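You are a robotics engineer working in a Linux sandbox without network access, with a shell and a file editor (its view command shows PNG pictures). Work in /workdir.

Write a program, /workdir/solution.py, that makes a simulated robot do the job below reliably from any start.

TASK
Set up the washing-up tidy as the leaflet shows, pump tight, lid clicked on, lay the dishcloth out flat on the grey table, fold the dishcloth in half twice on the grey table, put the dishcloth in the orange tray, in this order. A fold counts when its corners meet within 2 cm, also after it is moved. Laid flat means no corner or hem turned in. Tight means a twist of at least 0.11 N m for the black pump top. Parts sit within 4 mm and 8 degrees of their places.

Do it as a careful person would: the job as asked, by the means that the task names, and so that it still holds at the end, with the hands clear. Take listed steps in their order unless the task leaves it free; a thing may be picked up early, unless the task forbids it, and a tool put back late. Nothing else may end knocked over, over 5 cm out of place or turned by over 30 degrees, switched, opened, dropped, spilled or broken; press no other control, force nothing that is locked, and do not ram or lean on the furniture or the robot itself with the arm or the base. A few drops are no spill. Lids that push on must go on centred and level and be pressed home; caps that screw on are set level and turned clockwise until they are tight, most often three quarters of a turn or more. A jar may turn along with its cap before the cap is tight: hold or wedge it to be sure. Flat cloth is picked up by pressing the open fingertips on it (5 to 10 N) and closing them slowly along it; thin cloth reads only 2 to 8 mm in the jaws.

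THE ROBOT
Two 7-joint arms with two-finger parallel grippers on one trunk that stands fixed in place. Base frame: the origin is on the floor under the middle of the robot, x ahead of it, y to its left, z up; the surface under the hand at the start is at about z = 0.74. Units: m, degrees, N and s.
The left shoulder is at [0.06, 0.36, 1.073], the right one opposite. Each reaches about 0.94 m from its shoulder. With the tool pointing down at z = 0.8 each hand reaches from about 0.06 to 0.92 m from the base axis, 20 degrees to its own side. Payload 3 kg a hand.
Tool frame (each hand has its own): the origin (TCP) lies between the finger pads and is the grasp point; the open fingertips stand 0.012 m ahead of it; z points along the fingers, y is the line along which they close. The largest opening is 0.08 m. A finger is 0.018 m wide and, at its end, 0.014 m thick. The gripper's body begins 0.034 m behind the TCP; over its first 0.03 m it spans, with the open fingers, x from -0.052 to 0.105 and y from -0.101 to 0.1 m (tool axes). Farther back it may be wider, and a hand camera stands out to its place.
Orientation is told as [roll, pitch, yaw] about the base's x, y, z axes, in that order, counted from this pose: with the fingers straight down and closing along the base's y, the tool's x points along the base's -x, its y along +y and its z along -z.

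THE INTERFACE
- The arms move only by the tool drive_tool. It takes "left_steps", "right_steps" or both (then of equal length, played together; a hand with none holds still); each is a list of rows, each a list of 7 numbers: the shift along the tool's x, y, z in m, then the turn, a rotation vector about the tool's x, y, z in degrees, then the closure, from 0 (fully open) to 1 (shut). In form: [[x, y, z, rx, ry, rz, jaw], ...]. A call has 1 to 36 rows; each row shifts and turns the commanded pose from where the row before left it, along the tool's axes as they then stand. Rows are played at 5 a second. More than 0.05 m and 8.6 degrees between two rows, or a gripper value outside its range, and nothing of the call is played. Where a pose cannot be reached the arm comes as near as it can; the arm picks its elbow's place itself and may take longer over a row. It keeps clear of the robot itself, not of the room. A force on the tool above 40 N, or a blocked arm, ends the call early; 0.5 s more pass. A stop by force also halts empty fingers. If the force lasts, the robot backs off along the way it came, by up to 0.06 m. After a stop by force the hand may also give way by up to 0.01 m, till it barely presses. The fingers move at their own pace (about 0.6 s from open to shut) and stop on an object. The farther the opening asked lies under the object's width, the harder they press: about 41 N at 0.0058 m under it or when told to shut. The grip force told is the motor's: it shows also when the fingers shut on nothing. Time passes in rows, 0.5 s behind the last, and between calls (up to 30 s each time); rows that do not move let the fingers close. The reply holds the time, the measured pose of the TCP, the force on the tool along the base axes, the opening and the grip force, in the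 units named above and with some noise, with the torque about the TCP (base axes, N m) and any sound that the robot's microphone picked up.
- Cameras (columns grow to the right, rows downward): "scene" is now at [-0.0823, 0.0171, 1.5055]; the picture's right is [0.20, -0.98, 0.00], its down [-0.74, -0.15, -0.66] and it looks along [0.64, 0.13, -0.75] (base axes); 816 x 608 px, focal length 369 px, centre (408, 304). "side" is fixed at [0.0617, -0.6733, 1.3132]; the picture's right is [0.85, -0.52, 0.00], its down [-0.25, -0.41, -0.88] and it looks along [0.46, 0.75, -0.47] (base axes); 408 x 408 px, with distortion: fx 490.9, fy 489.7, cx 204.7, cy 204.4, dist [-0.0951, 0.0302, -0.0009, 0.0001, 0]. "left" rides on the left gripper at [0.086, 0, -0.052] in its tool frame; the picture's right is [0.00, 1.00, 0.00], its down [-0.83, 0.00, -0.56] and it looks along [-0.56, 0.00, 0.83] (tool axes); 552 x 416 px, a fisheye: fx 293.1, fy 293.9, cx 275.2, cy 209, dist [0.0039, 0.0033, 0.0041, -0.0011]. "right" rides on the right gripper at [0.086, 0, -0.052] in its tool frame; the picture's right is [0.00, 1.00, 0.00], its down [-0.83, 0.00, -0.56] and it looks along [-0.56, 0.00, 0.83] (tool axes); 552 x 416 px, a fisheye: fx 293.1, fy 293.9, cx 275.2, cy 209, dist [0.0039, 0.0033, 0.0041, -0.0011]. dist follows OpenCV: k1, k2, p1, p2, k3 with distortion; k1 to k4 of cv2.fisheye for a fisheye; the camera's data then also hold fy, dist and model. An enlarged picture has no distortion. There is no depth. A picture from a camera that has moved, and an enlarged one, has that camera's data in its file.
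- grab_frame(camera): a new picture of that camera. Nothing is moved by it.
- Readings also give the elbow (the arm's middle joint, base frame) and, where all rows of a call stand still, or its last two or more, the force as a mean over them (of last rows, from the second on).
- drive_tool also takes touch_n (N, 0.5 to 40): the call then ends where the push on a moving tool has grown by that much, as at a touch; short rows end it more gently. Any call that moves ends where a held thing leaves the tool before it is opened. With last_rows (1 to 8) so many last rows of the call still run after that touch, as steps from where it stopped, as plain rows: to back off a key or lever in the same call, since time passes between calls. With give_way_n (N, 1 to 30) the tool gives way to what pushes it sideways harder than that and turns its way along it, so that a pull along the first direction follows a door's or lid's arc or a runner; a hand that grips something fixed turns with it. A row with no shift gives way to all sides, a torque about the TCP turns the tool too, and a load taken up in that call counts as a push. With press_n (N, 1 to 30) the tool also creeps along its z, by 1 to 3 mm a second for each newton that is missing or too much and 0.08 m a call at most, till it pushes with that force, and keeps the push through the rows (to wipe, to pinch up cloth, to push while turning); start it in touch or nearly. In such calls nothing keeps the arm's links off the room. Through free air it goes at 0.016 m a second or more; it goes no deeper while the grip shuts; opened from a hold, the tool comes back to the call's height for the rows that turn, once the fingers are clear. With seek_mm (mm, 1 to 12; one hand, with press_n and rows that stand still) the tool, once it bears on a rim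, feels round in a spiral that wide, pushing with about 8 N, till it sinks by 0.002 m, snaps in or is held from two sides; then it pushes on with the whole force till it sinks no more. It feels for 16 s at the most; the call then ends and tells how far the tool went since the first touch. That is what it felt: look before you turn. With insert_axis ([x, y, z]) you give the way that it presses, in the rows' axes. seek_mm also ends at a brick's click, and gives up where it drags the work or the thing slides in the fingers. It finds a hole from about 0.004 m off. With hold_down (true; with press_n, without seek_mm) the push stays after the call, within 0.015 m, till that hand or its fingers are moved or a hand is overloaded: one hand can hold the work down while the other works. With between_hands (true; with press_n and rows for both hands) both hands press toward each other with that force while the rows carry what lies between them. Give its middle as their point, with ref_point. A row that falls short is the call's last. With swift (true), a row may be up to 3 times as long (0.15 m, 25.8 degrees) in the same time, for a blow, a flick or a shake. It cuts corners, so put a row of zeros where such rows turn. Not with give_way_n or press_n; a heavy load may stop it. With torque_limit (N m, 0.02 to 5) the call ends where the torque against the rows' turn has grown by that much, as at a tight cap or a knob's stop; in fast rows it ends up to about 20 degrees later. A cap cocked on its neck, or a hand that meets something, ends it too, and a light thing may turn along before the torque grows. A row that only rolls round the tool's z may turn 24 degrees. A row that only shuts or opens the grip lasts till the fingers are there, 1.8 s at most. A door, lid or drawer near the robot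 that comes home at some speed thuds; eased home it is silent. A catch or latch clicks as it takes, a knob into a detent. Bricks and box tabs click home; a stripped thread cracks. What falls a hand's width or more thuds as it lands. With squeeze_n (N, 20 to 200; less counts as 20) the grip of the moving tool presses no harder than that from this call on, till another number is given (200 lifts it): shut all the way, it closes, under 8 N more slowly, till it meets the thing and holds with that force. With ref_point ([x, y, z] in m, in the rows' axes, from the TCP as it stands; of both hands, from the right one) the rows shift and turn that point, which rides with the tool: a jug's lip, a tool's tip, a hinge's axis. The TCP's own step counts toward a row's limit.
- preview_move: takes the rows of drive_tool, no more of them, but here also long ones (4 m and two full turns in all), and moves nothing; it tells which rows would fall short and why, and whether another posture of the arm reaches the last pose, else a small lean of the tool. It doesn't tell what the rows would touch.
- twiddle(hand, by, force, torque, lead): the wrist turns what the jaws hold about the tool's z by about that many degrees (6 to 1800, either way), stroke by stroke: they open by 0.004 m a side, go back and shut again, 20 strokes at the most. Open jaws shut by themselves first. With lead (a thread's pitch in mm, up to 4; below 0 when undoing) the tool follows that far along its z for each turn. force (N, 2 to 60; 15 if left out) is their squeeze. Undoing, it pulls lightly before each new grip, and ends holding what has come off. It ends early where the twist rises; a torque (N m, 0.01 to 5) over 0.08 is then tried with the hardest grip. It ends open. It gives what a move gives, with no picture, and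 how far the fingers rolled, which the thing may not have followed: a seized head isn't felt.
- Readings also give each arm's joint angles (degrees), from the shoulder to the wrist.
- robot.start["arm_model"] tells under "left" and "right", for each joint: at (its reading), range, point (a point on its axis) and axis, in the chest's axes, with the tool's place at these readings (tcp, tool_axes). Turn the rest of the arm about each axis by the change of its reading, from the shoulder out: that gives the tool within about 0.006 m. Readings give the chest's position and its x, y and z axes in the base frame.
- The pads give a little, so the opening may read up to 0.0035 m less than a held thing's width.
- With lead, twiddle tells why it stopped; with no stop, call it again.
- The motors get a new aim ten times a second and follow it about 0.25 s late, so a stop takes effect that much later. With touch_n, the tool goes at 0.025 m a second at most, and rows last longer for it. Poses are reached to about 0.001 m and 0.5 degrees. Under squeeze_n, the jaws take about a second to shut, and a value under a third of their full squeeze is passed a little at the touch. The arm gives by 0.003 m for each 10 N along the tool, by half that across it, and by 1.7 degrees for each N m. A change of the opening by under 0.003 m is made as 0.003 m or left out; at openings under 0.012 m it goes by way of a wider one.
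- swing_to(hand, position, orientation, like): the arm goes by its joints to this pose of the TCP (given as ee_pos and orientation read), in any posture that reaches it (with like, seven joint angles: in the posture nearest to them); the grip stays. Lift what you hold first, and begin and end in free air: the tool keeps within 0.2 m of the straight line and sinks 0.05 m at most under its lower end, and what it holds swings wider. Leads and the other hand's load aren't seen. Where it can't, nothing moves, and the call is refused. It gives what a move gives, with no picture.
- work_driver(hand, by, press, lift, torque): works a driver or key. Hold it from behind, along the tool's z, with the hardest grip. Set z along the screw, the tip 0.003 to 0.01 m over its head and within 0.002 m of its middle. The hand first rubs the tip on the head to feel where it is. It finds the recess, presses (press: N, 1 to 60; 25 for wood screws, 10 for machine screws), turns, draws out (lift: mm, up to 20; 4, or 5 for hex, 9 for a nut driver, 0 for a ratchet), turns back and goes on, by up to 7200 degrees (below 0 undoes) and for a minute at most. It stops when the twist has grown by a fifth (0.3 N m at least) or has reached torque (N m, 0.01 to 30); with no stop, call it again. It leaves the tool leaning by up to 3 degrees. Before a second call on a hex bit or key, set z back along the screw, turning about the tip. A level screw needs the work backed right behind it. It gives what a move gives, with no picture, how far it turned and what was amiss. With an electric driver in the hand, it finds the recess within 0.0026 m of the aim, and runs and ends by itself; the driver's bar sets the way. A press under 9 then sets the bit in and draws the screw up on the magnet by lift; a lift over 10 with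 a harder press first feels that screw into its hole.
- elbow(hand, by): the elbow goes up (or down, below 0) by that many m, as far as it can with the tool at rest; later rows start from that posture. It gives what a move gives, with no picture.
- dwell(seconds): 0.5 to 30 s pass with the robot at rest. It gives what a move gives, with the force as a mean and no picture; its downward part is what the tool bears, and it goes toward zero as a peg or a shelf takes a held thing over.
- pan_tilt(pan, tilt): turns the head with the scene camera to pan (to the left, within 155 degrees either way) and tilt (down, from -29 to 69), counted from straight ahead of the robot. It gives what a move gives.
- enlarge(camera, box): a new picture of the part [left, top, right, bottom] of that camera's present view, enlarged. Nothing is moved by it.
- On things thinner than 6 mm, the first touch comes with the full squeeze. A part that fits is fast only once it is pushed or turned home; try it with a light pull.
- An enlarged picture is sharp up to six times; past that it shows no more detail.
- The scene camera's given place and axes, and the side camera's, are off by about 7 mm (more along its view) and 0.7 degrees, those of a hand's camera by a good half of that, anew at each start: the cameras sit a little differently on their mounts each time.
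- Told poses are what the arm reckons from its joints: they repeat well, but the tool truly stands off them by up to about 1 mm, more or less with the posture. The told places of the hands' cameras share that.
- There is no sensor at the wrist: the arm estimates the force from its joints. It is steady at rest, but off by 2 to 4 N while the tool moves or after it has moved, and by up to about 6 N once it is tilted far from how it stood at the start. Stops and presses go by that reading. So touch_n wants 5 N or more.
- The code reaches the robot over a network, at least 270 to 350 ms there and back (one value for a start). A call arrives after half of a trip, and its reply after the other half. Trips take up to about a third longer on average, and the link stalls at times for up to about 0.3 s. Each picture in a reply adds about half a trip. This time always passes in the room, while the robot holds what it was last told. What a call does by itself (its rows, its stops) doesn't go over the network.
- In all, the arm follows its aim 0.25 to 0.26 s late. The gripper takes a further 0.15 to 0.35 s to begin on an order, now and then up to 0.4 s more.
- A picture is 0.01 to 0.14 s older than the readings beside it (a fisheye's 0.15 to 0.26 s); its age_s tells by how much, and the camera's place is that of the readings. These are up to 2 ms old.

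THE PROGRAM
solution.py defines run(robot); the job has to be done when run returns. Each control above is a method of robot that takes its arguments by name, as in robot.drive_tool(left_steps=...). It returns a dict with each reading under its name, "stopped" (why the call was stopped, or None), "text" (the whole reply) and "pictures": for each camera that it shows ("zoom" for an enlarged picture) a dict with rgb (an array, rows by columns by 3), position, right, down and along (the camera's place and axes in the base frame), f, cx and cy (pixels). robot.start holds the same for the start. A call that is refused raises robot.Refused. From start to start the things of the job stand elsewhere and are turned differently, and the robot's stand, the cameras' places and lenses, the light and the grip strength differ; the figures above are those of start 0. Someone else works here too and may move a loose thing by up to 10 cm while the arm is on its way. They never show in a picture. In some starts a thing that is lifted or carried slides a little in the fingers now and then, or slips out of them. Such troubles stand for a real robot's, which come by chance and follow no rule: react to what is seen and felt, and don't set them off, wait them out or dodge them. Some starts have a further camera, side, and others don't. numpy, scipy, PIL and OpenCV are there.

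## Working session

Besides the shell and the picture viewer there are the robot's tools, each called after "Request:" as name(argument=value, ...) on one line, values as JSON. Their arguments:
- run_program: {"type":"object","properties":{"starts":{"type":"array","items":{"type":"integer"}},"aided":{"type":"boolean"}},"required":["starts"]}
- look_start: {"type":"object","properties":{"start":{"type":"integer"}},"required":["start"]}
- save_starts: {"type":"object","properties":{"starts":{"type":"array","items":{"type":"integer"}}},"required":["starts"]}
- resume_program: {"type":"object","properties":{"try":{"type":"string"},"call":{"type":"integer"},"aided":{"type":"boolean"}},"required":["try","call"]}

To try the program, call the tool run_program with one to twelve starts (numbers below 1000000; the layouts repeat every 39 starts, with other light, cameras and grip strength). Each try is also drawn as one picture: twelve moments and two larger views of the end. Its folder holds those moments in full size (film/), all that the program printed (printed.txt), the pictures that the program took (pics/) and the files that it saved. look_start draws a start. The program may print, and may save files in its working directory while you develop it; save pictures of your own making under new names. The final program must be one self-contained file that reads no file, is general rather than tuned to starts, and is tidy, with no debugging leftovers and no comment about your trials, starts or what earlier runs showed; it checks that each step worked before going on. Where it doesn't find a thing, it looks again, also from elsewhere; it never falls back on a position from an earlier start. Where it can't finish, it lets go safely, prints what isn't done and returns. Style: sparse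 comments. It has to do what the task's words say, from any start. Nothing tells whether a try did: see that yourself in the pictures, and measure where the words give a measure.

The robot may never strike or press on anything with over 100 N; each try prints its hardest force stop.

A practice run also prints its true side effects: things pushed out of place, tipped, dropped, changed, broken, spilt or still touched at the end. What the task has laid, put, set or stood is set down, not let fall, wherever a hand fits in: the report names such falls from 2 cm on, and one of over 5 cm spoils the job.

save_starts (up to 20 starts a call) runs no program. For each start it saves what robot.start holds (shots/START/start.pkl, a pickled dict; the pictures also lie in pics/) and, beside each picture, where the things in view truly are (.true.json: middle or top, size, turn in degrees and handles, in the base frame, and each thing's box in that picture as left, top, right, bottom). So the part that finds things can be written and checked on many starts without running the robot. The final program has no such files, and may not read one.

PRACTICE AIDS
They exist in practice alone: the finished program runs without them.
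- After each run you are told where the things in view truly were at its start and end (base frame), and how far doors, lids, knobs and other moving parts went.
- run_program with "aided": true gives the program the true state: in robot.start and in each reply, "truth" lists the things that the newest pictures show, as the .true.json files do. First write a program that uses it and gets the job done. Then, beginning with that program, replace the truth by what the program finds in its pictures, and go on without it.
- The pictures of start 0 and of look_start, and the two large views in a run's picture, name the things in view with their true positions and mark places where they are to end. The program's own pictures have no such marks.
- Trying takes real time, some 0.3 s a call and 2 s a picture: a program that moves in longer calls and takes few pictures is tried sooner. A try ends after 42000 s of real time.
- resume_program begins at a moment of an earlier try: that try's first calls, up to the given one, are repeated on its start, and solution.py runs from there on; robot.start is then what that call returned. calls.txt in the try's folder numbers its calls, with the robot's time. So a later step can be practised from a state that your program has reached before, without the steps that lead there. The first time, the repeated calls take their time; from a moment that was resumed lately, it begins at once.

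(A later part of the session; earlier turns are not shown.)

```bash
cd /workdir && cat src/a_core.py
```

```text
"""Sets up the washing-up tidy, lays the dishcloth flat, folds it twice and puts it in the tray."""
from collections import namedtuple

import cv2
import numpy as np
from scipy import ndimage
from scipy.optimize import least_squares
from scipy.spatial.transform import Rotation

TABLE = 0.74
UP = np.array([0.0, 0.0, 1.0])
OPEN = 0.08
GIVE = 0.00045  # m per N that the arm yields downward


class Trouble(Exception):
    """A step did not work out."""


# ---------------------------------------------------------------- geometry

def vec(*parts):
    return np.hstack(parts).astype(float)


def norm(v):
    return np.linalg.norm(v, axis=-1)


def unit(v):
    return v / np.maximum(norm(v), 1e-12)[..., None]


def wrap(angle, period=360.0):
    return (angle + period / 2) % period - period / 2


def heading(angle):
    a = np.radians(angle)
    return np.stack([np.cos(a), np.sin(a), np.zeros_like(a)], -1)


def bearing(v):
    return np.degrees(np.arctan2(v[..., 1], v[..., 0]))


def at_height(p, z):
    return vec(p[:2], z)


def spin(rotvec):
    return Rotation.from_rotvec(rotvec, degrees=True).as_matrix()


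def spin_of(matrix):
    return Rotation.from_matrix(matrix).as_rotvec(degrees=True)


def tool_axes(yaw, pitch=0.0, roll=0.0):
    return Rotation.from_euler('xyz', [roll, pitch, yaw], degrees=True).as_matrix() * [-1, 1, -1]


def apply(matrix, v):
    return (matrix @ v[..., None])[..., 0]


def spins(rotvecs):
    return spin(rotvecs.reshape(-1, 3)).reshape(rotvecs.shape + (3,))


def lattice(*ranges):
    return np.stack(np.meshgrid(*ranges, indexing='ij'), -1).reshape(-1, len(ranges))


def balls(points, radius=0.0):
    points = np.atleast_2d(points)
    return np.c_[points, np.full(len(points), radius)]


# ---------------------------------------------------------------- obstacles

def box(centre, size, axes=np.eye(3)):
    def distance(points):
        d = np.abs((points - centre) @ axes) - np.asarray(size) / 2
        return norm(np.maximum(d, 0)) + np.minimum(d.max(-1), 0)
    return distance


def cylinder(foot, axis, radius, low, high):
    def distance(points):
        d = points - foot
        along = d @ axis
        across = np.sqrt(np.maximum((d * d).sum(-1) - along ** 2, 0)) - radius
        beyond = np.maximum(low - along, along - high)
        return np.hypot(np.maximum(across, 0), np.maximum(beyond, 0)) + np.minimum(np.maximum(across, beyond), 0)
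    return distance


def half_space(point, normal):
    return lambda points: (points - point) @ normal


def cluster(spheres):
    def distance(points):
        squares = (points ** 2).sum(-1)[..., None] - 2 * points @ spheres[:, :3].T + (spheres[:, :3] ** 2).sum(-1)
        return (np.sqrt(np.maximum(squares, 0)) - spheres[:, 3]).min(-1)
    return distance


def clearance(solids, spheres):
    """Least distance of each set of spheres (..., n, 4) from the solids."""
    least = np.full(spheres.shape[:-2], 1.0)
    for solid in solids:
        least = np.minimum(least, (solid(spheres[..., :3]) - spheres[..., 3]).min(-1))
    return least


def separation(first, second):
    """Least distance between two sets of spheres (..., n, 4)."""
    a, b = first[..., :3], second[..., :3]
    squares = (a ** 2).sum(-1)[..., :, None] - 2 * a @ np.swapaxes(b, -1, -2) + (b ** 2).sum(-1)[..., None, :]
    return (np.sqrt(np.maximum(squares, 0)) - first[..., :, None, 3] - second[..., None, :, 3]).min((-1, -2))


def carried(spheres, pos, axes):
    centres = spheres[:, :3] @ np.swapaxes(axes, -1, -2) + pos[..., None, :]
    return np.concatenate([centres, np.broadcast_to(spheres[:, 3:], centres.shape[:-1] + (1,))], -1)


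def finger_spheres(gap):
    outline = [(0, 0.012), (0.014, 0.012), (0, -0.002), (0.016, -0.002), (0.021, -0.014), (0.027, -0.027)]
    return balls([(x, side * (gap / 2 + y), z) for side in (-1, 1) for x in (-0.009, 0, 0.009) for y, z in outline])


PALM = np.vstack([
    balls(lattice([-0.012, 0.012], np.linspace(-0.093, 0.093, 15), [-0.043]), 0.009),
    balls(lattice([0], np.linspace(-0.082, 0.082, 7), [-0.062, -0.09]), 0.022),
    balls(lattice([-0.043], [-0.008, 0.008], [-0.051, -0.073]), 0.01),
    balls([(0.094, 0, -0.062)], 0.021),
    balls(np.linspace((0.03, 0, -0.09), (0.075, 0, -0.07), 5), 0.009),
    balls(lattice([0], [0], [-0.125, -0.155, -0.2]), 0.046),
    balls(lattice([0], [-0.075, 0.075], [-0.13]), 0.026)])
HULL = np.vstack([PALM[PALM[:, 3] > 0.02], balls(lattice([0], [-0.035, 0, 0.035], [-0.012]), 0.025), balls((-0.038, 0, -0.062), 0.019)])


# ---------------------------------------------------------------- kinematics

class Chain:
    """Kinematics of one arm, for many postures at once (angles in degrees)."""

    def __init__(self, model, chest, chest_axes, side):
        frame = np.array(chest_axes, float).T
        self.at = np.array(model['at'], float)
        self.low, self.high = np.array(model['range'], float).T
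        self.points = np.array(model['point']) @ frame.T + chest
        self.axes = unit(np.array(model['axis']) @ frame.T)
        self.tcp = frame @ model['tcp'] + chest
        self.tool = Rotation.from_matrix(frame @ np.array(model['tool_axes']).T).as_matrix()
        shoulder, _, upper, elbow, wrist, _, last = self.points
        ahead = self.axes[4] * np.sign(self.axes[4] @ (wrist - elbow))
        inward = -side * self.axes[5]
        self.flesh = {
            2: np.vstack([balls(np.linspace(shoulder, upper, 4)[1:], 0.075), balls(elbow + side * 0.05 * self.axes[3], 0.066)]),
            3: np.vstack([balls(elbow - side * 0.05 * self.axes[3], 0.066), balls(wrist - 0.37 * ahead, 0.07)]),
            4: np.vstack([balls([wrist - d * ahead for d in (0.3, 0.24)], 0.064),
                          balls([wrist - d * ahead + s * inward for d, s in ((0.18, 0.04), (0.12, 0.07), (0.06, 0.08), (0, 0.07))], 0.052)]),
            5: np.vstack([balls(np.linspace(wrist, last - 0.145 * self.tool[:, 2], 3), 0.054), balls(last - 0.045 * self.tool[:, 2], 0.05)])}

    def links(self, q):
        turn, shift, frames = np.eye(3), np.zeros(3), []
        for i in range(7):
            a = np.radians(q[..., i] - self.at[i])[..., None, None]
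            k = np.cross(np.eye(3), self.axes[i])
            step = np.eye(3) + np.sin(a) * k + (1 - np.cos(a)) * (k @ k)
            shift = shift + apply(turn, self.points[i] - step @ self.points[i])
            turn = turn @ step
            frames.append((turn, shift))
        return frames

    def pose(self, q):
        turn, shift = self.links(q)[-1]
        return turn @ self.tcp + shift, turn @ self.tool

    def spheres(self, q):
        frames = self.links(q)
        return np.concatenate([carried(s, frames[i][1], frames[i][0]) for i, s in self.flesh.items()], -2)

    def approach(self, q, pos, axes, rounds, swivel=None):
        """Least joint motion toward the pose; with swivel, the elbow goes that far out of the arm's upright plane."""
        for _ in range(rounds):
            frames = self.links(q)
            points = np.stack([turn @ p + shift for (turn, shift), p in zip(frames, self.points)], -2)
            hinges = np.stack([turn @ a for (turn, _), a in zip(frames, self.axes)], -2)
            turn, shift = frames[-1]
            now = turn @ self.tcp + shift
            twist = 0.5 * np.cross(turn @ self.tool, axes, axis=-2).sum(-1)
            error = np.concatenate([pos - now, 0.3 * twist], -1)
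            slope = np.concatenate([np.cross(hinges, now[..., None, :] - points), 0.3 * hinges], -1)
            if swivel is not None:
                across = unit(np.cross(UP, points[..., 4, :] - self.points[0]))
                out = ((points[..., 3, :] - self.points[0]) * across).sum(-1)
                lever = (np.cross(hinges, points[..., 3:4, :] - points) * across[..., None, :]).sum(-1) * (np.arange(7) < 3)
                error = np.concatenate([error, 0.3 * (swivel - out)[..., None]], -1)
                slope = np.concatenate([slope, 0.3 * lever[..., None]], -1)
            damped = np.swapaxes(slope, -1, -2) @ slope + 2e-5 * np.eye(error.shape[-1])
            step = np.degrees(slope @ np.linalg.solve(damped, error[..., None]))[..., 0]
            q = q + step / np.maximum(np.abs(step).max(-1, keepdims=True) / 25, 1)
        return q

    def solve(self, pos, axes, swivel):
        wrist = pos - 0.207 * axes[..., 2] - self.points[0]
        q = np.zeros(pos.shape[:-1] + (7,)) + [0, 0, 0, 120, 0, 60, 0]
        q[..., 0] = bearing(wrist) * self.axes[0, 2]
        q[..., 1] = np.interp(norm(wrist[..., :2]), [0.3, 0.55, 0.8], [-35, 5, 65])
        q[..., 3] = np.interp(norm(wrist), [0.3, 0.55, 0.8], [165, 125, 45])
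        for _ in range(2):
            turn, _ = self.links(q)[-1]
            now = turn @ self.tool
            rest = np.swapaxes(now, -1, -2) @ axes
            roll = np.degrees(np.arctan2(rest[..., 1, 0] - rest[..., 0, 1], rest[..., 0, 0] + rest[..., 1, 1]))
            q[..., 6] += roll * np.sign(self.axes[6] @ self.tool[:, 2])
            q = self.approach(q, pos, axes, 9, swivel)
        middle = (self.low + self.high) / 2
        return self.approach(middle + wrap(q - middle), pos, axes, 3)

    def follow(self, q, positions, axes):
        """Postures along a path (first index), and for each step whether the arm gets there in comfort."""
        path = []
        for p, a in zip(positions, axes):
            q = self.approach(q, p, a, 3)
            path.append(q)
        path = np.array(path)
        p, a = self.pose(path)
        reached = (norm(p - positions) < 0.001) & (np.abs(a - axes).max((-1, -2)) < 0.01)
        return path, reached & (self.leeway(path) > 3) & (path[..., 3] > 30)

    def leeway(self, q):
        return np.minimum(q - self.low, self.high - q).min(-1)


# ---------------------------------------------------------------- the robot

Pose = namedtuple('Pose', 'pos axes')
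Station = namedtuple('Station', 'cost pos axes above q room tag')


class Hand:
    def __init__(self, body, name, side):
        start = body.robot.start
        self.body, self.name, self.side = body, name, side
        self.chain = Chain(start['arm_model'][name], np.array(start['chest position']), start['chest axes'], side)
        self.load = np.zeros((0, 4))
        self.read(start)
        self.aim = Pose(self.pos, self.axes)
        self.jaw = 1.0 if start[name + '_grasp_force'] > 5 else float(np.clip(1 - self.gap / OPEN, 0, 1))

    def read(self, reply):
        if self.name + '_ee_pos' in reply:
            self.pos, angles, self.force, self.torque, self.q = (
                np.array(reply[f'{self.name}_{key}'], float) for key in ('ee_pos', 'orientation', 'ft_force', 'ft_torque', 'joint angles'))
            self.axes = tool_axes(*angles[::-1])
            self.gap = reply[self.name + '_finger_gap']

    @property
    def other(self):
        return self.body.right if self.side > 0 else self.body.left

    def spheres(self, q, load=None):
        load = self.load if load is None else load
        own = np.vstack([PALM, finger_spheres(self.gap), load])
        return np.concatenate([self.chain.spheres(q), carried(own, *self.chain.pose(q))], -2)

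    def hull(self, q):
        return np.concatenate([self.chain.spheres(q), carried(HULL, *self.chain.pose(q))], -2)

    def bulk(self):
        return cluster(self.hull(self.q))

    def stations(self, options, solids, gap, rise, margin=0.003, load=None, near=(), alone=False, keep=40):
        """Ranks tool poses (pos, axes, cost, tag) that can be reached straight down from `rise` above.

        The solids in `near` only have to clear the palm and the arm.
        """
        pos, axes, cost = (np.array([o[i] for o in options], float) for i in range(3))
        fingers = finger_spheres(gap) if load is None else np.vstack([finger_spheres(gap), load])
        solids, near, mate = list(solids), list(near), [] if alone else [self.other.bulk()]
        room = clearance(solids + near, carried(PALM, pos, axes))
        for share in (0, 0.15, 0.4, 1):
            ok = room > margin
            lifted = pos[ok] + share * rise * UP
            room[ok] = np.minimum(room[ok], clearance(solids, carried(fingers, lifted, axes[ok])))
            if share:
                room[ok] = np.minimum(room[ok], clearance(solids + near, carried(PALM, lifted, axes[ok])))
        wrist = norm(pos - 0.207 * axes[..., 2] - self.chain.points[0])
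        usable = np.flatnonzero((room > margin) & (wrist < 0.81))
        order = usable[np.argsort((cost + crowding(room))[usable])]
        found = []
        for first in range(0, len(order), keep):
            swivels = -self.side * np.array([0, 0.07, 0.15, -0.07])
            index = np.repeat(order[first:first + keep], len(swivels))
            swivel = np.tile(swivels, len(index) // len(swivels))
            heights = np.linspace(0, rise, 2 + int(rise / 0.03))[:, None, None] * UP
            q = self.chain.solve(pos[index], axes[index], swivel)
            path, fine = self.chain.follow(q, pos[index] + heights, np.broadcast_to(axes[index], (len(heights),) + axes[index].shape))
            arm_room = clearance(solids + near + mate, self.chain.spheres(path)).min(0)
            hand_room = clearance(mate, carried(PALM, pos[index] + heights, axes[index])).min(0)
            strain = (np.maximum(15 - self.chain.leeway(path).min(0), 0) / 10 + np.maximum(12 - np.abs(path[..., 5]).min(0), 0) / 6
                      + np.maximum(45 - path[..., 3].min(0), 0) / 15 + np.abs(path[-1] - self.q).max(-1) / 300 + (q[:, 2] / 90) ** 2)
            total = cost[index] + crowding(room[index]) + crowding(np.minimum(arm_room, hand_room) / 2) + strain
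            for k in np.flatnonzero(fine.all(0) & (arm_room > margin + 0.003) & (hand_room > 0.01)):
                i = index[k]
                found.append(Station(total[k], pos[i], axes[i], pos[i] + rise * UP, path[-1, k], room[i], options[i][3]))
            if len(found) > 5:
                break
        return sorted(found, key=lambda s: s.cost)

    def swing_room(self, start, end, solids, level):
        """Clearance of a move by the joints, or -1 if it strays or tips what is held."""
        q = np.linspace(start, end, 3 + int(np.abs(end - start).max() / 4))
        pos, axes = self.chain.pose(q)
        line = np.linspace(pos[0], pos[-1], 20)
        stray = norm(pos[:, None] - line).min(1).max() > 0.17 or pos[:, 2].min() < min(pos[0, 2], pos[-1, 2]) - 0.04
        if stray or (level and (axes[:, 2] @ axes[0, 2]).min() < np.cos(np.radians(level))):
            return -1
        room = clearance(solids, self.spheres(q))
        needed = np.minimum(np.minimum(room[0] + 0.002 * np.arange(len(q)), room[-1] + 0.002 * np.arange(len(q))[::-1]) - 0.003, 0.025)
        return (room - needed).min()

    def route(self, goal, solids, level=None):
        solids = list(solids) + [self.other.bulk()]
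        if self.swing_room(self.q, goal, solids, level) > 0:
            return [goal]
        (start_pos, start_axes), (end_pos, end_axes) = self.chain.pose(self.q), self.chain.pose(goal)
        random = np.random.default_rng(0)
        for attempt in range(60):
            count = 1 + attempt % 3
            shares = (np.arange(count) + random.uniform(0.2, 0.8, count) if attempt > 2 else np.arange(count) + 0.5) / count
            q = self.q + shares[:, None] * (goal - self.q)
            pos = start_pos + shares[:, None] * (end_pos - start_pos)
            pos = pos + [0, -0.03 * self.side, 0.03] + random.uniform(-1, 1, (count, 3)) * min(0.004 * attempt, 0.12) + 0.002 * attempt * UP
            axes = self.chain.pose(q)[1]
            if level:
                lean = np.cross(apply(axes, start_axes[2]), UP)
                axes = spin(np.degrees(np.arcsin(np.clip(norm(lean), 0, 1)))[:, None] * unit(lean)) @ axes
            q = self.chain.approach(q, pos, axes, 8)
            stops = [self.q, *q, goal]
            free = self.chain.leeway(q).min() > 3 and clearance(solids, self.spheres(q)).min() > 0.02
            if free and all(self.swing_room(a, b, solids, level) > 0 for a, b in zip(stops, stops[1:])):
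                return stops[1:]
        return None

    def swing(self, stations, solids, level=None):
        """Goes above the first of the stations to which there is a free way."""
        for station in stations[:8]:
            route = self.route(station.q, solids, level)
            if route is None:
                continue
            try:
                for q in route:
                    pos, axes = (station.above, station.axes) if q is route[-1] else self.chain.pose(q)
                    angles = Rotation.from_matrix(axes * [-1, 1, -1]).as_euler('xyz', degrees=True)
                    reply = self.body.call('swing_to', hand=self.name, position=pos.tolist(), orientation=angles.tolist(), like=q.tolist())
                    self.aim = Pose(self.pos, self.axes) if reply['stopped'] else Pose(pos, axes)
                    if reply['stopped']:
                        raise Trouble(f'the {self.name} arm was stopped: {reply["stopped"]}')
                return station
            except self.body.robot.Refused as e:
                log('   REFUSED', e)  #DEV
                continue
        raise Trouble(f'there is no free way for the {self.name} arm')

    def park(self, solids):
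        pos = vec(0.4, 0.36 * self.side, 1.1)
        if norm(self.pos - pos) > 0.03:
            self.swing(self.stations([(pos, tool_axes(yaw), abs(yaw) / 50, None) for yaw in (0, -20, 20)], solids, self.gap, 0.0), solids)

    def rows(self, poses):
        rows = []
        for pos, axes, jaw in poses:
            rows.append([*((pos - self.aim.pos) @ self.aim.axes).tolist(), *spin_of(self.aim.axes.T @ axes).tolist(), float(jaw)])
            self.aim, self.jaw = Pose(pos, axes), float(jaw)
        return rows

    def resync(self, stopped, pressed):
        """Rows count from the commanded pose, which stops and presses shift."""
        if stopped:
            self.aim = Pose(self.pos, self.axes)
        elif pressed:
            self.aim = Pose(self.pos - GIVE * self.force[2] * UP, self.aim.axes)
        elif norm(self.force) < 7 and (norm(self.aim.pos - self.pos) > 0.005 or norm(spin_of(self.aim.axes @ self.axes.T)) > 1.5):
            self.aim = Pose(self.pos, self.axes)

    def path(self, pos=None, axes=None, step=0.03, turn=7.0, count=1, start=None):
        start = start or self.aim
        shift = np.zeros(3) if pos is None else pos - start[0]
        rotvec = np.zeros(3) if axes is None else spin_of(axes @ start[1].T)
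        count = int(max(count, np.ceil(norm(shift) / step), np.ceil(norm(rotvec) / turn)))
        return [(start[0] + s * shift, spin(s * rotvec) @ start[1], self.jaw) for s in np.arange(1, count + 1) / count]

    def move(self, pos=None, axes=None, step=0.03, turn=7.0, count=1, **options):
        return self.body.play({self: self.path(pos, axes, step, turn, count)}, **options)

    def set_gap(self, gap, **options):
        self.jaw = float(np.clip(1 - gap / OPEN, 0, 1))
        return self.move(**options)

    def press(self, force, rows, **options):
        return self.move(count=rows, press_n=force, insert_axis=(-UP @ self.axes).tolist(), **options)


def crowding(room):
    return 3 * np.exp(-np.maximum(room, 0) / 0.007)


class Body:
    def __init__(self, robot):
        self.robot = robot
        self.left, self.right = Hand(self, 'left', 1), Hand(self, 'right', -1)
        self.heard = ''

    def call(self, control, **arguments):
        reply = getattr(self.robot, control)(**arguments)
        self.left.read(reply)
        self.right.read(reply)
        self.heard += str(reply.get('heard') or '')
        trace(self, control, arguments, reply)  #DEV
        return reply

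    def play(self, paths, **options):
        rows = {hand.name + '_steps': hand.rows(poses) for hand, poses in paths.items()}
        for first in range(0, len(next(iter(rows.values()))), 36):
            reply = self.call('drive_tool', **{key: r[first:first + 36] for key, r in rows.items()}, **options)
            if reply['stopped']:
                break
        for hand in paths:
            hand.resync(reply['stopped'], 'press_n' in options)
        return reply
```

```bash
cd /workdir && cat src/b_room.py src/c_view.py src/e_sheet.py dev/told.py && cat dev/p1.py | head -40
```

```text
# ---------------------------------------------------------------- the things

# Round parts as stacked cylinders (radius, from, to) on their own z axis; the pump's spout lies along its x.
ROUND = {
    'bottle': [(0.025, 0, 0.076), (0.02, 0.076, 0.082), (0.013, 0.082, 0.0993)],
    'dish': [(0.028, 0, 0.028)],
    'brush': [(0.0235, 0, 0.03), (0.016, 0.03, 0.064)],
    'tin': [(0.022, 0, 0.075)],
    'lid': [(0.0225, 0, 0.017)],
    'pump': [(0.003, 0, 0.05), (0.017, 0.05, 0.066), (0.01, 0.066, 0.09)]}
BOXES = {'base': (0.216, 0.08, 0.022), 'block': (0.048, 0.048, 0.056), 'tray': (0.19, 0.24, 0.022)}
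WELLS = {'bottle': (-0.07, 0.026), 'dish': (0.0, 0.029), 'tin': (0.07, 0.023)}
STACKED = {'pump': ('bottle', 0.04), 'brush': ('dish', 0.004), 'lid': ('tin', 0.069)}
# In the leaflet's order: the heights to grip each part at, its width there, and how much higher it stands on the rim of its seat.
Part = namedtuple('Part', 'grips width rim')
PARTS = {'bottle': Part((0.069, 0.074), 0.05, 0.016), 'pump': Part((0.062,), 0.034, 0.0095), 'dish': Part((0.029,), 0.056, 0.016),
         'brush': Part((0.052,), 0.032, 0.024), 'tin': Part((0.052, 0.062), 0.044, 0.016), 'lid': Part((0.0185,), 0.045, 0.006)}
WELL_FLOOR = 0.006
COLLAR = 0.058


def upright(pos, yaw=0.0):
    return Pose(np.array(pos, float), spin(yaw * UP))


def on(pose, local):
    return pose.pos + np.asarray(local, float) @ pose.axes.T


def solids_of(name, pose):
    if name in BOXES:
        return [box(on(pose, UP * BOXES[name][2] / 2), BOXES[name], pose.axes)]
    solids = [cylinder(pose.pos, pose.axes[:, 2], *part) for part in ROUND[name]]
    if name == 'pump':
        solids.append(box(on(pose, (0.02, 0, 0.086)), (0.028, 0.008, 0.008), pose.axes))
    return solids


def spheres_of(name, pose):
    rims = [(r * np.cos(a), r * np.sin(a), z) for r, *ends in ROUND[name] for z in ends for a in np.arange(8) * np.pi / 4]
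    return balls(on(pose, rims), 0.002)


class Room:
    """What is known of where things are. The table stands square to the robot, between a wall on the left and a counter."""

    def __init__(self):
        self.things, self.fitted, self.offered = {}, [], None
        self.front, self.wall = 0.24, 0.53
        self.cloth = np.zeros((0, 4))

    def solids(self, *without):
        solids = [half_space(TABLE * UP, UP), half_space(vec(0, self.wall, 0), vec(0, -1, 0)),
                  half_space(vec(self.front + 0.71, 0, 0), vec(-1, 0, 0)),
                  box(vec(self.front + 0.4, self.wall - 1.4, 0.5), (0.9, 1.0, 0.86)),
                  box(vec(-0.03, 0, TABLE / 2), (0.36, 1.1, TABLE)), cylinder(vec(-0.15, 0, 0), UP, 0.1, 0, 1.7)]
        if 'base' not in self.things:
            return solids + [box(vec(0.7, 0.1, TABLE), (0.9, 1.2, 0.25)), box(vec(0.9, 0.3, TABLE), (0.4, 0.8, 0.56))]
        # The leaflet leans back from a line behind the base.
        foot = max(self.front + 0.45, on(self.things['base'], lattice([-0.108, 0.108], [-0.04, 0.04], [0]))[:, 0].max())
        solids.append(box(vec(foot + 0.096, self.wall - 0.29, TABLE + 0.1325), (0.012, 0.58, 0.335), spin([0, 36, 0])))
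        if len(self.cloth) and 'cloth' not in without:
            solids.append(cluster(self.cloth))
        return solids + [s for name, pose in self.things.items() if name not in without for s in solids_of(name, pose)]

    def seat(self, name):
        if name in WELLS:
            return on(self.things['base'], (WELLS[name][0], 0, WELL_FLOOR))
        holder, height = STACKED[name]
        return self.things[holder].pos + height * UP

    def move_base(self, pose):
        self.things['base'] = pose
        for name in self.fitted:
            self.things[name] = Pose(self.seat(name), self.things[name].axes)
# ---------------------------------------------------------------- pictures

LENS_AT = vec(0.086, 0, -0.052)
CLEAR_SIGHT = unit(vec(-0.375, 0, 0.927))  # middle of what a hand camera sees past the fingers


class View:
    """A picture and its camera; `mount` corrects the camera's place and turn in the frame `holder`."""

    def __init__(self, picture, holder=np.eye(3), mount=np.zeros(6)):
        self.rgb = np.asarray(picture['rgb'], np.float32)
        self.told = Pose(vec(picture['position']), Rotation.from_matrix(np.c_[picture['right'], picture['down'], picture['along']]).as_matrix())
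        self.focal = vec(picture['f'], picture.get('fy', picture['f']))
        self.centre = vec(picture['cx'], picture['cy'])
        self.fisheye = np.r_[1, picture['dist']][::-1] if picture.get('model') == 'fisheye' else None
        self.holder = holder
        self.correct(mount)

    def correct(self, mount):
        self.pos = self.told.pos + self.holder @ mount[:3]
        self.axes = spin(self.holder @ mount[3:]) @ self.told.axes

    def project(self, points):
        d = (points - self.pos) @ self.axes
        if self.fisheye is None:
            return self.centre + self.focal * d[..., :2] / np.maximum(d[..., 2:], 1e-6)
        off = np.maximum(norm(d[..., :2]), 1e-9)
        angle = np.arctan2(off, d[..., 2])
        return self.centre + self.focal * d[..., :2] * (angle * np.polyval(self.fisheye, angle ** 2) / off)[..., None]

    def rays(self, pixels):
        flat = (pixels - self.centre) / self.focal
        depth = np.ones(flat.shape[:-1])
        if self.fisheye is not None:
            angle = off = np.maximum(norm(flat), 1e-9)
            for _ in range(4):
                angle = off / np.polyval(self.fisheye, angle ** 2)
            depth = off / np.tan(angle)
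        return unit(np.concatenate([flat, depth[..., None]], -1)) @ self.axes.T

    def on_plane(self, pixels, z):
        rays = self.rays(pixels)
        return self.pos + rays * ((z - self.pos[2]) / rays[..., 2])[..., None]

    def shows(self, points):
        pixels = self.project(points)
        return pixels.min() > 8 and (self.rgb.shape[1::-1] - pixels).min() > 8

    def sample(self, points, image=None):
        pixels = self.project(points).astype(np.float32)
        return cv2.remap(self.rgb if image is None else image, pixels[..., 0], pixels[..., 1], cv2.INTER_LINEAR)


def disc(radius):
    return cv2.getStructuringElement(cv2.MORPH_ELLIPSE, (2 * radius + 1,) * 2)


def ground_grid(centre, half, step, yaw=0.0):
    """Points of a level square, rows running against its x and columns against its y."""
    line = -np.arange(-half, half + step / 2, step)
    return centre + line[:, None, None] * heading(yaw) + line[None, :, None] * heading(yaw + 90)


def viewpoints(target, distance, leans=(0, 10, 20), yaws=np.arange(-180, 180, 15.0)):
    options = []
    for lean in leans:
        for yaw in yaws:
            axes = tool_axes(yaw, 22 - lean)
            options.append((target - axes @ (distance * CLEAR_SIGHT + LENS_AT), axes, abs(lean - leans[0]) / 10, None))
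    return options
# ---------------------------------------------------------------- seeing the cloth

# The cloth's own frame has x along a short hem and y along a long one; corners are numbered anticlockwise.
CLOTH = vec(0.275, 0.33)
CORNERS = np.array([(0, 0), (1, 0), (1, 1), (0, 1)]) * CLOTH
Tip = namedtuple('Tip', 'pos inward fill misfit')


def soft(depth):
    return np.clip(depth / 0.003 + 0.5, 0, 1)


def plaid(points):
    """Greenness of the cloth at points of its own frame: 1 in the checks, 0 beside it."""
    inside = soft(CLOTH / 2 - np.abs(points - CLOTH / 2)).prod(-1)
    check = soft(np.abs(wrap(points - (0.002, 0.0313), vec(0.0346, 0.0341))) - 0.0037).prod(-1)
    return (inside * (0.26 + 0.74 * check)).astype(np.float32)


def patch(number, along, inward):
    """The pattern on a grid that is counted from one of the corners."""
    return plaid(CORNERS[number] + along[:, None, None] * heading(90 * number)[:2] + inward[:, None] * heading(90 * number + 90)[:2])


def sides_of(quad):
    return norm(np.roll(quad, -1, 0) - quad)


def matched(quad, model):
    """The same corners, in the order of the model's."""
    return min((np.roll(quad, n, 0) for n in range(4)), key=lambda q: norm(q - q.mean(0) - model + model.mean(0)).sum())


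class Outline:
    """The cloth as seen from above, in a level picture of 1 mm pixels."""
    STEP = 0.001

    def __init__(self, view, centre):
        self.grid = ground_grid(at_height(centre, TABLE + 0.003), 0.3, self.STEP)
        self.image = view.sample(self.grid)  #DEV
        red, green, blue = np.log(cv2.GaussianBlur(view.sample(self.grid), (0, 0), 0.9) + 6).transpose(2, 0, 1)
        tint, warmth = green - (red + blue) / 2, green - red
        grey = (np.abs(tint - 0.015) < 0.05) & (np.abs(warmth) < 0.25) & (green > 3.5)
        if grey.any():
            tint, warmth = tint - np.median(tint[grey]), warmth - np.median(warmth[grey])
        checks = cv2.morphologyEx(((tint > 0.17) & (warmth > 0.15)).astype(np.uint8), cv2.MORPH_OPEN, disc(1))
        if checks.sum() < 2000:
            raise Trouble('the dishcloth is not in view')
        mask = cv2.dilate(checks, disc(10)) & (tint > 0.05) & (warmth > 0.03)
        mask = cv2.morphologyEx(cv2.morphologyEx(mask, cv2.MORPH_CLOSE, disc(4)), cv2.MORPH_OPEN, disc(2))
        contour = max(cv2.findContours(mask, cv2.RETR_EXTERNAL, cv2.CHAIN_APPROX_NONE)[0], key=cv2.contourArea)
        self.mask = cv2.drawContours(np.zeros_like(mask), [contour], 0, 1, -1)
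        self.green = (np.clip(tint / np.median(tint[checks > 0]), 0, 1) * cv2.dilate(self.mask, disc(3))).astype(np.float32)
        self.index = contour[:, 0, 1], contour[:, 0, 0]
        self.edge = self.grid[self.index]
        self.share = self.mask.sum() * self.STEP ** 2 / CLOTH.prod()
        self.centre = self.grid[self.mask > 0].mean(0)
        self.whole = view.shows(self.edge) and 0 < contour.min() and contour.max() < len(mask) - 1

    def at(self, points):
        pixels = ((self.grid[0, 0] - points) / self.STEP).astype(np.float32)
        return cv2.remap(self.green, pixels[..., 1], pixels[..., 0], cv2.INTER_LINEAR)

    def spheres(self):
        return balls(self.grid[::25, ::25][self.mask[::25, ::25] > 0] + 0.008 * UP, 0.02)

    def corner(self, pos, inward):
        """How unlike a corner of the cloth this place is, and the place and bisector that fit best."""
        line, search = np.arange(-10, 53) * self.STEP, np.arange(-20, 59) * self.STEP
        weight = (1 / (1 + (np.hypot(*np.meshgrid(line, line)) / 0.05) ** 4)).astype(np.float32)
        patches = [patch(number, line, line) for number in range(4)]
        found = []
        for angle in inward + np.arange(-24, 25, 3):
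            a, b = heading(angle - 45), heading(angle + 45)
            seen = self.at(pos + search[:, None, None] * a + search[None, :, None] * b)
            for pattern in patches + [p.T.copy() for p in patches]:
                misfit, _, (j, i), _ = cv2.minMaxLoc(cv2.matchTemplate(seen, pattern, cv2.TM_SQDIFF, mask=weight))
                found.append((np.sqrt(max(misfit, 0) / (weight ** 2).sum()), pos + (search[i] - line[0]) * a + (search[j] - line[0]) * b, angle))
        return min(found, key=lambda f: f[0])

    def tips(self):
        kernel = disc(20).astype(np.float32)
        fill = cv2.filter2D(self.mask.astype(np.float32), -1, kernel / kernel.sum())[self.index]
        tips = []
        for i in np.flatnonzero((fill <= ndimage.minimum_filter1d(fill, 31, mode='wrap')) & (fill < 0.44)):
            pos = self.edge[i]
            if all(norm(pos - tip.pos) > 0.015 for tip in tips):
                inward = bearing(self.grid[(self.mask > 0) & (norm(self.grid - pos) < 0.025)].mean(0) - pos)
                misfit, *fitted = self.corner(pos, inward)
                tips.append(Tip(*(fitted if misfit < 0.2 else (pos, inward)), fill[i], misfit))
        return tips

    def border(self):
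        """The outline in even steps, anticlockwise, with its direction and how unlike a hem the cloth is there."""
        smooth = ndimage.gaussian_filter1d(self.edge, 4, axis=0, mode='wrap')
        smooth = smooth[::1 if np.cross(smooth, np.roll(smooth, -1, 0))[:, 2].sum() > 0 else -1]
        along = np.r_[0, np.cumsum(norm(np.diff(smooth, axis=0)))]
        line = np.stack([np.interp(np.arange(0, along[-1], self.STEP), along, c) for c in smooth.T], -1)
        ahead = unit(ndimage.gaussian_filter1d(line, 7, axis=0, order=1, mode='wrap'))
        strip = line[:, None] + np.arange(-11, 44)[:, None] * self.STEP * np.cross(UP, ahead)[:, None]
        seen = self.at(np.pad(strip, ((20, 19), (0, 0), (0, 0)), mode='wrap'))
        patterns = [patch(number, np.arange(first, first + 40) * self.STEP, np.arange(-6, 38) * self.STEP) for number in range(4) for first in range(100, 134, 2)]
        misfit = np.min([cv2.matchTemplate(seen, pattern, cv2.TM_SQDIFF).min(1) for pattern in patterns], 0)
        return line, ahead, np.sqrt(np.maximum(misfit, 0) / patterns[0].size)

    def hems(self):
        """Pairs of tips, clockwise, each with a score for being the two ends of one hem."""
        tips, (line, ahead, misfit) = self.tips(), self.border()
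        places = np.array([norm(line - tip.pos).argmin() for tip in tips])
        dents = np.maximum(wrap(bearing(ahead) - bearing(np.roll(ahead, -1, 0))), 0) / 100
        pairs = []
        for first, place in zip(tips, places):
            steps = (places - place) % len(line)
            for second, count in zip(tips, steps):
                if 150 < count < 380 and norm(first.pos - second.pos) > 0.125:
                    arc = np.arange(place + 20, place + count - 20) % len(line)
                    kinks = sum(0.44 - tip.fill for tip, n in zip(tips, steps) if 15 < n < count - 15)
                    ends = np.sort([(tip.misfit, tip.fill) for tip in (first, second)], 0) * [(3, 3), (5, 22)]
                    score = 13 - ends.sum() - 12 * np.minimum(misfit[arc], 0.3).mean() - dents[arc].sum() - 3 * kinks - 0.023 * max(250 - count, 0)
                    pairs.append((score, second, first))
        return sorted(pairs, key=lambda pair: -pair[0])

    def quad(self):
        """Where straight lines fitted to the four sides meet: near left, near right, far right, far left."""
        rect = cv2.boxPoints(cv2.minAreaRect((self.edge[:, :2] * 1000).astype(np.float32))) / 1000
        lines = []
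        for a, b in zip(rect, np.roll(rect, -1, 0)):
            along = unit(b - a)
            out = vec(along[1], -along[0])
            s, d = (self.edge[:, :2] - a) @ along / norm(b - a), (self.edge[:, :2] - a) @ out
            side = (s > 0.15) & (s < 0.85) & (np.abs(d) < 0.04)
            slope, offset = np.polyfit(s[side], d[side], 1) if side.sum() > 20 else (0, 0)
            lines.append((a + offset * out, b - a + slope * out))
        quad = np.array([vec(p + u * np.linalg.solve(np.c_[u, -v], q - p)[0], TABLE) for (p, u), (q, v) in zip(lines, lines[1:] + lines[:1])])
        quad = quad[np.argsort(bearing(quad - quad.mean(0)))]
        return np.roll(quad, -(np.roll(quad, -1, 0) - quad)[:, 1].argmin(), 0)

    def near_side(self):
        """The quad, narrowed to where its near side really is straight."""
        quad = self.quad()
        along = unit(quad[1] - quad[0])
        offsets = self.edge - quad[0]
        reach = (offsets @ along)[np.abs(offsets @ np.cross(UP, along)) < 0.008]
        return np.clip([reach.min(initial=1), reach.max(initial=0)], 0, sides_of(quad)[0])

    def flaw(self):
        """The worst of the signs that the cloth is not flat, each as a share of what passes."""
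        quad, (line, _, misfit) = self.quad(), self.border()
        inward = bearing(unit(np.roll(quad, 1, 0) - quad) + unit(np.roll(quad, -1, 0) - quad))
        signs = [(1 - self.share) / 0.05, np.abs(np.sort(sides_of(quad)) - np.repeat(CLOTH, 2)).max() / 0.008,
                 misfit[norm(line[:, None] - quad).min(1) > 0.035].max() / 0.23, *(self.corner(*c)[0] / 0.15 for c in zip(quad, inward))]
        log('   flaws', np.round(signs, 2), np.round(sides_of(quad) * 1000))  #DEV
        return max(signs)
NAMES = {'tidy base': 'base', 'brown soap bottle': 'bottle', 'black pump top': 'pump', 'pump block': 'block', 'brush dish': 'dish',
         'round pot brush': 'brush', 'steel tin': 'tin', 'wooden tin lid': 'lid', 'orange tray': 'tray', 'tidy leaflet': 'leaflet'}


def told(name, pose, fit, guess=None):
    t = {NAMES.get(k): v for k, v in _LOG['truth'].items()}.get('base' if 'well' in name else name)
    s = '   SEEN %s fit %.2f at %s yaw %.0f' % (name, fit, pose.pos.round(4), bearing(pose.axes[:, 0 if pose.axes[2, 2] > 0.7 else 2]))
    if guess is not None: s += ' moved %s' % ((pose.pos - guess.pos)[:2] * 1000).round(1)
    if t:
        c = np.array(t['centre'])
        if 'well' in name: c = c + WELLS[name.split()[0]][0] * heading(t['yaw'])
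        p = on(pose, (0.0085, 0, 0.045)) if name == 'pump' else pose.pos
        s += ' err %s true yaw %.0f tilt %.0f foot %.3f' % (((p - c)[:2] * 1000).round(1), t['yaw'], t['tilt'], t['foot_top_z'][0])
    log(s)


def true_cloth():
    c = _LOG['truth'].get('dishcloth')
    return (np.array(c['own_corners']), c['lies_open'], c['top_z']) if c else (np.zeros((4, 3)), 0, 0)


def told_cloth(outline):
    C, op, top = true_cloth()
    _LOG['pic'] = _LOG.get('pic', 0) + 1
    D = norm(C[:, None] - C) * 1000
    log('CLOTH %d share %.2f open %.2f top %.0f' % (_LOG['pic'], outline.share, op, 1000 * (top - TABLE)), ' '.join('(%3.0f %4.0f %2.0f)' % tuple(q) for q in 1000 * (C - TABLE * UP)),
        '| %.0f %.0f %.0f %.0f max %.0f' % (D[0, 1], D[1, 2], D[2, 3], D[3, 0], D.max()), '' if outline.whole else 'CUT')
    if 'runs' not in os.getcwd(): return
    im = np.clip(outline.image[..., ::-1] * 1.3, 0, 255).astype(np.uint8).copy()
    px = lambda p: (int((outline.grid[0, 0, 1] - p[1]) * 1000), int((outline.grid[0, 0, 0] - p[0]) * 1000))
    if op:
        for i, c in enumerate(C): cv2.circle(im, px(c), 2, (0, 0, 255), -1); cv2.putText(im, str(i), px(c), 0, 0.6, (0, 255, 255))
    _LOG['im'], _LOG['px'] = im, px
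    mark()


def mark(*points, text=''):
    if 'im' not in _LOG: return
    for p in points: cv2.circle(_LOG['im'], _LOG['px'](p), 9, (255, 0, 255), 2)
    if text: _LOG['line'] = (_LOG['pic'], _LOG['line'][1] + 1 if _LOG.get('line', (0,))[0] == _LOG['pic'] else 0); cv2.putText(_LOG['im'], text, (80, 520 - 26 * _LOG['line'][1]), 0, 0.8, (0, 255, 255), 2)
    cv2.imwrite('top%02d.jpg' % _LOG['pic'], _LOG['im'][70:530, 70:530])


def told_offer(quad, count, goal):
    C = true_cloth()[0]
    near = [C[norm((C - q)[:, :2]).argmin()] for q in quad[:count]]
    log('   offer off', np.round((quad[:count, 0] - goal[0]) * 1000, 1), 'y %.0f' % (1000 * (quad[:count, 1].mean() - goal[1])), 'true - seen', [np.round((c - q) * 1000).tolist() for c, q in zip(near, quad)])
"""Planning of all assembly steps on the saved layouts."""
import sys,time; sys.path.insert(0,'/workdir/dev')
from fake import *
from told import NAMES
def layout(n):
    T=truth(n); room=Room(); t=T['grey table']['top']; room.front=t[0]-0.357; room.wall=t[1]+0.459
    for k,t in T.items():
        name=NAMES.get(k)
        if k=='dishcloth': room.cloth=balls([vec(np.array(t['centre'][:2])+d,TABLE+.008) for d in lattice(*[np.arange(-.05,.051,.025)]*2)],.02)
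        if name in(None,'leaflet'): continue
        c=np.array(t['centre'])
        if name!='pump': room.things[name]=upright(at_height(c,TABLE),t['yaw'])
        elif t['tilt']<20: room.things[name]=upright(c-.0085*heading(t['yaw']-90)-.045*UP,t['yaw']-90)
        else:
            y=t['yaw']-90+62.6*(t['tilt']>100); room.things[name]=lying(c+.014*heading(y)-.007*heading(y+90),y,1,t['tilt']>100)
    return room
if __name__=='__main__':
  for n in map(int,sys.argv[1:]):
    print('=====',n); f=Fake(n); body=Body(f); room=layout(n); job=Tidy(body,room,None); t0=time.time()
    mod.trace=lambda *a:None
    body.right.park(room.solids()); body.left.park(room.solids())
    for name in list(PARTS)[:int(os.environ.get('N',6))]:
        try:
            h=body.left; st=job.plan(name)
            if not st and name=='pump':
                def pick(name,stations,width):
                    s=h.swing(stations,room.solids()); print('   end grip %.1f room %.4f'%(s.cost,s.room)); job.g=s.tag; room.things.pop(name); return s.tag
                class Ey:
                    def survey(s):
                        P=h.aim; room.things['pump']=Pose(P.pos-RISE*UP-P.axes@job.g.axes.T@job.g.pos,P.axes@job.g.axes.T)
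                job.pick=pick; job.eyes=Ey(); job.lay_pump_free(); st=job.plan(name)
            if not st: raise Trouble('no plan')
            s=h.swing(st,room.solids()); grip=s.tag
            h.load=spheres_of(name,Pose(-grip.pos@grip.axes,grip.axes.T)); room.things.pop(name)
            h.swing(job.puts(name,grip),room.solids(),level=None if name=='pump' else 12)
        except Trouble as e: print('   !!!',name,e)
        h.load=np.zeros((0,4))
        room.things[name]=upright(room.seat(name),bearing(room.things['base'].axes[:,0])-90); room.fitted.append(name)
        if name=='pump':
            try: h.swing(job.plan_strokes(),room.solids())
```

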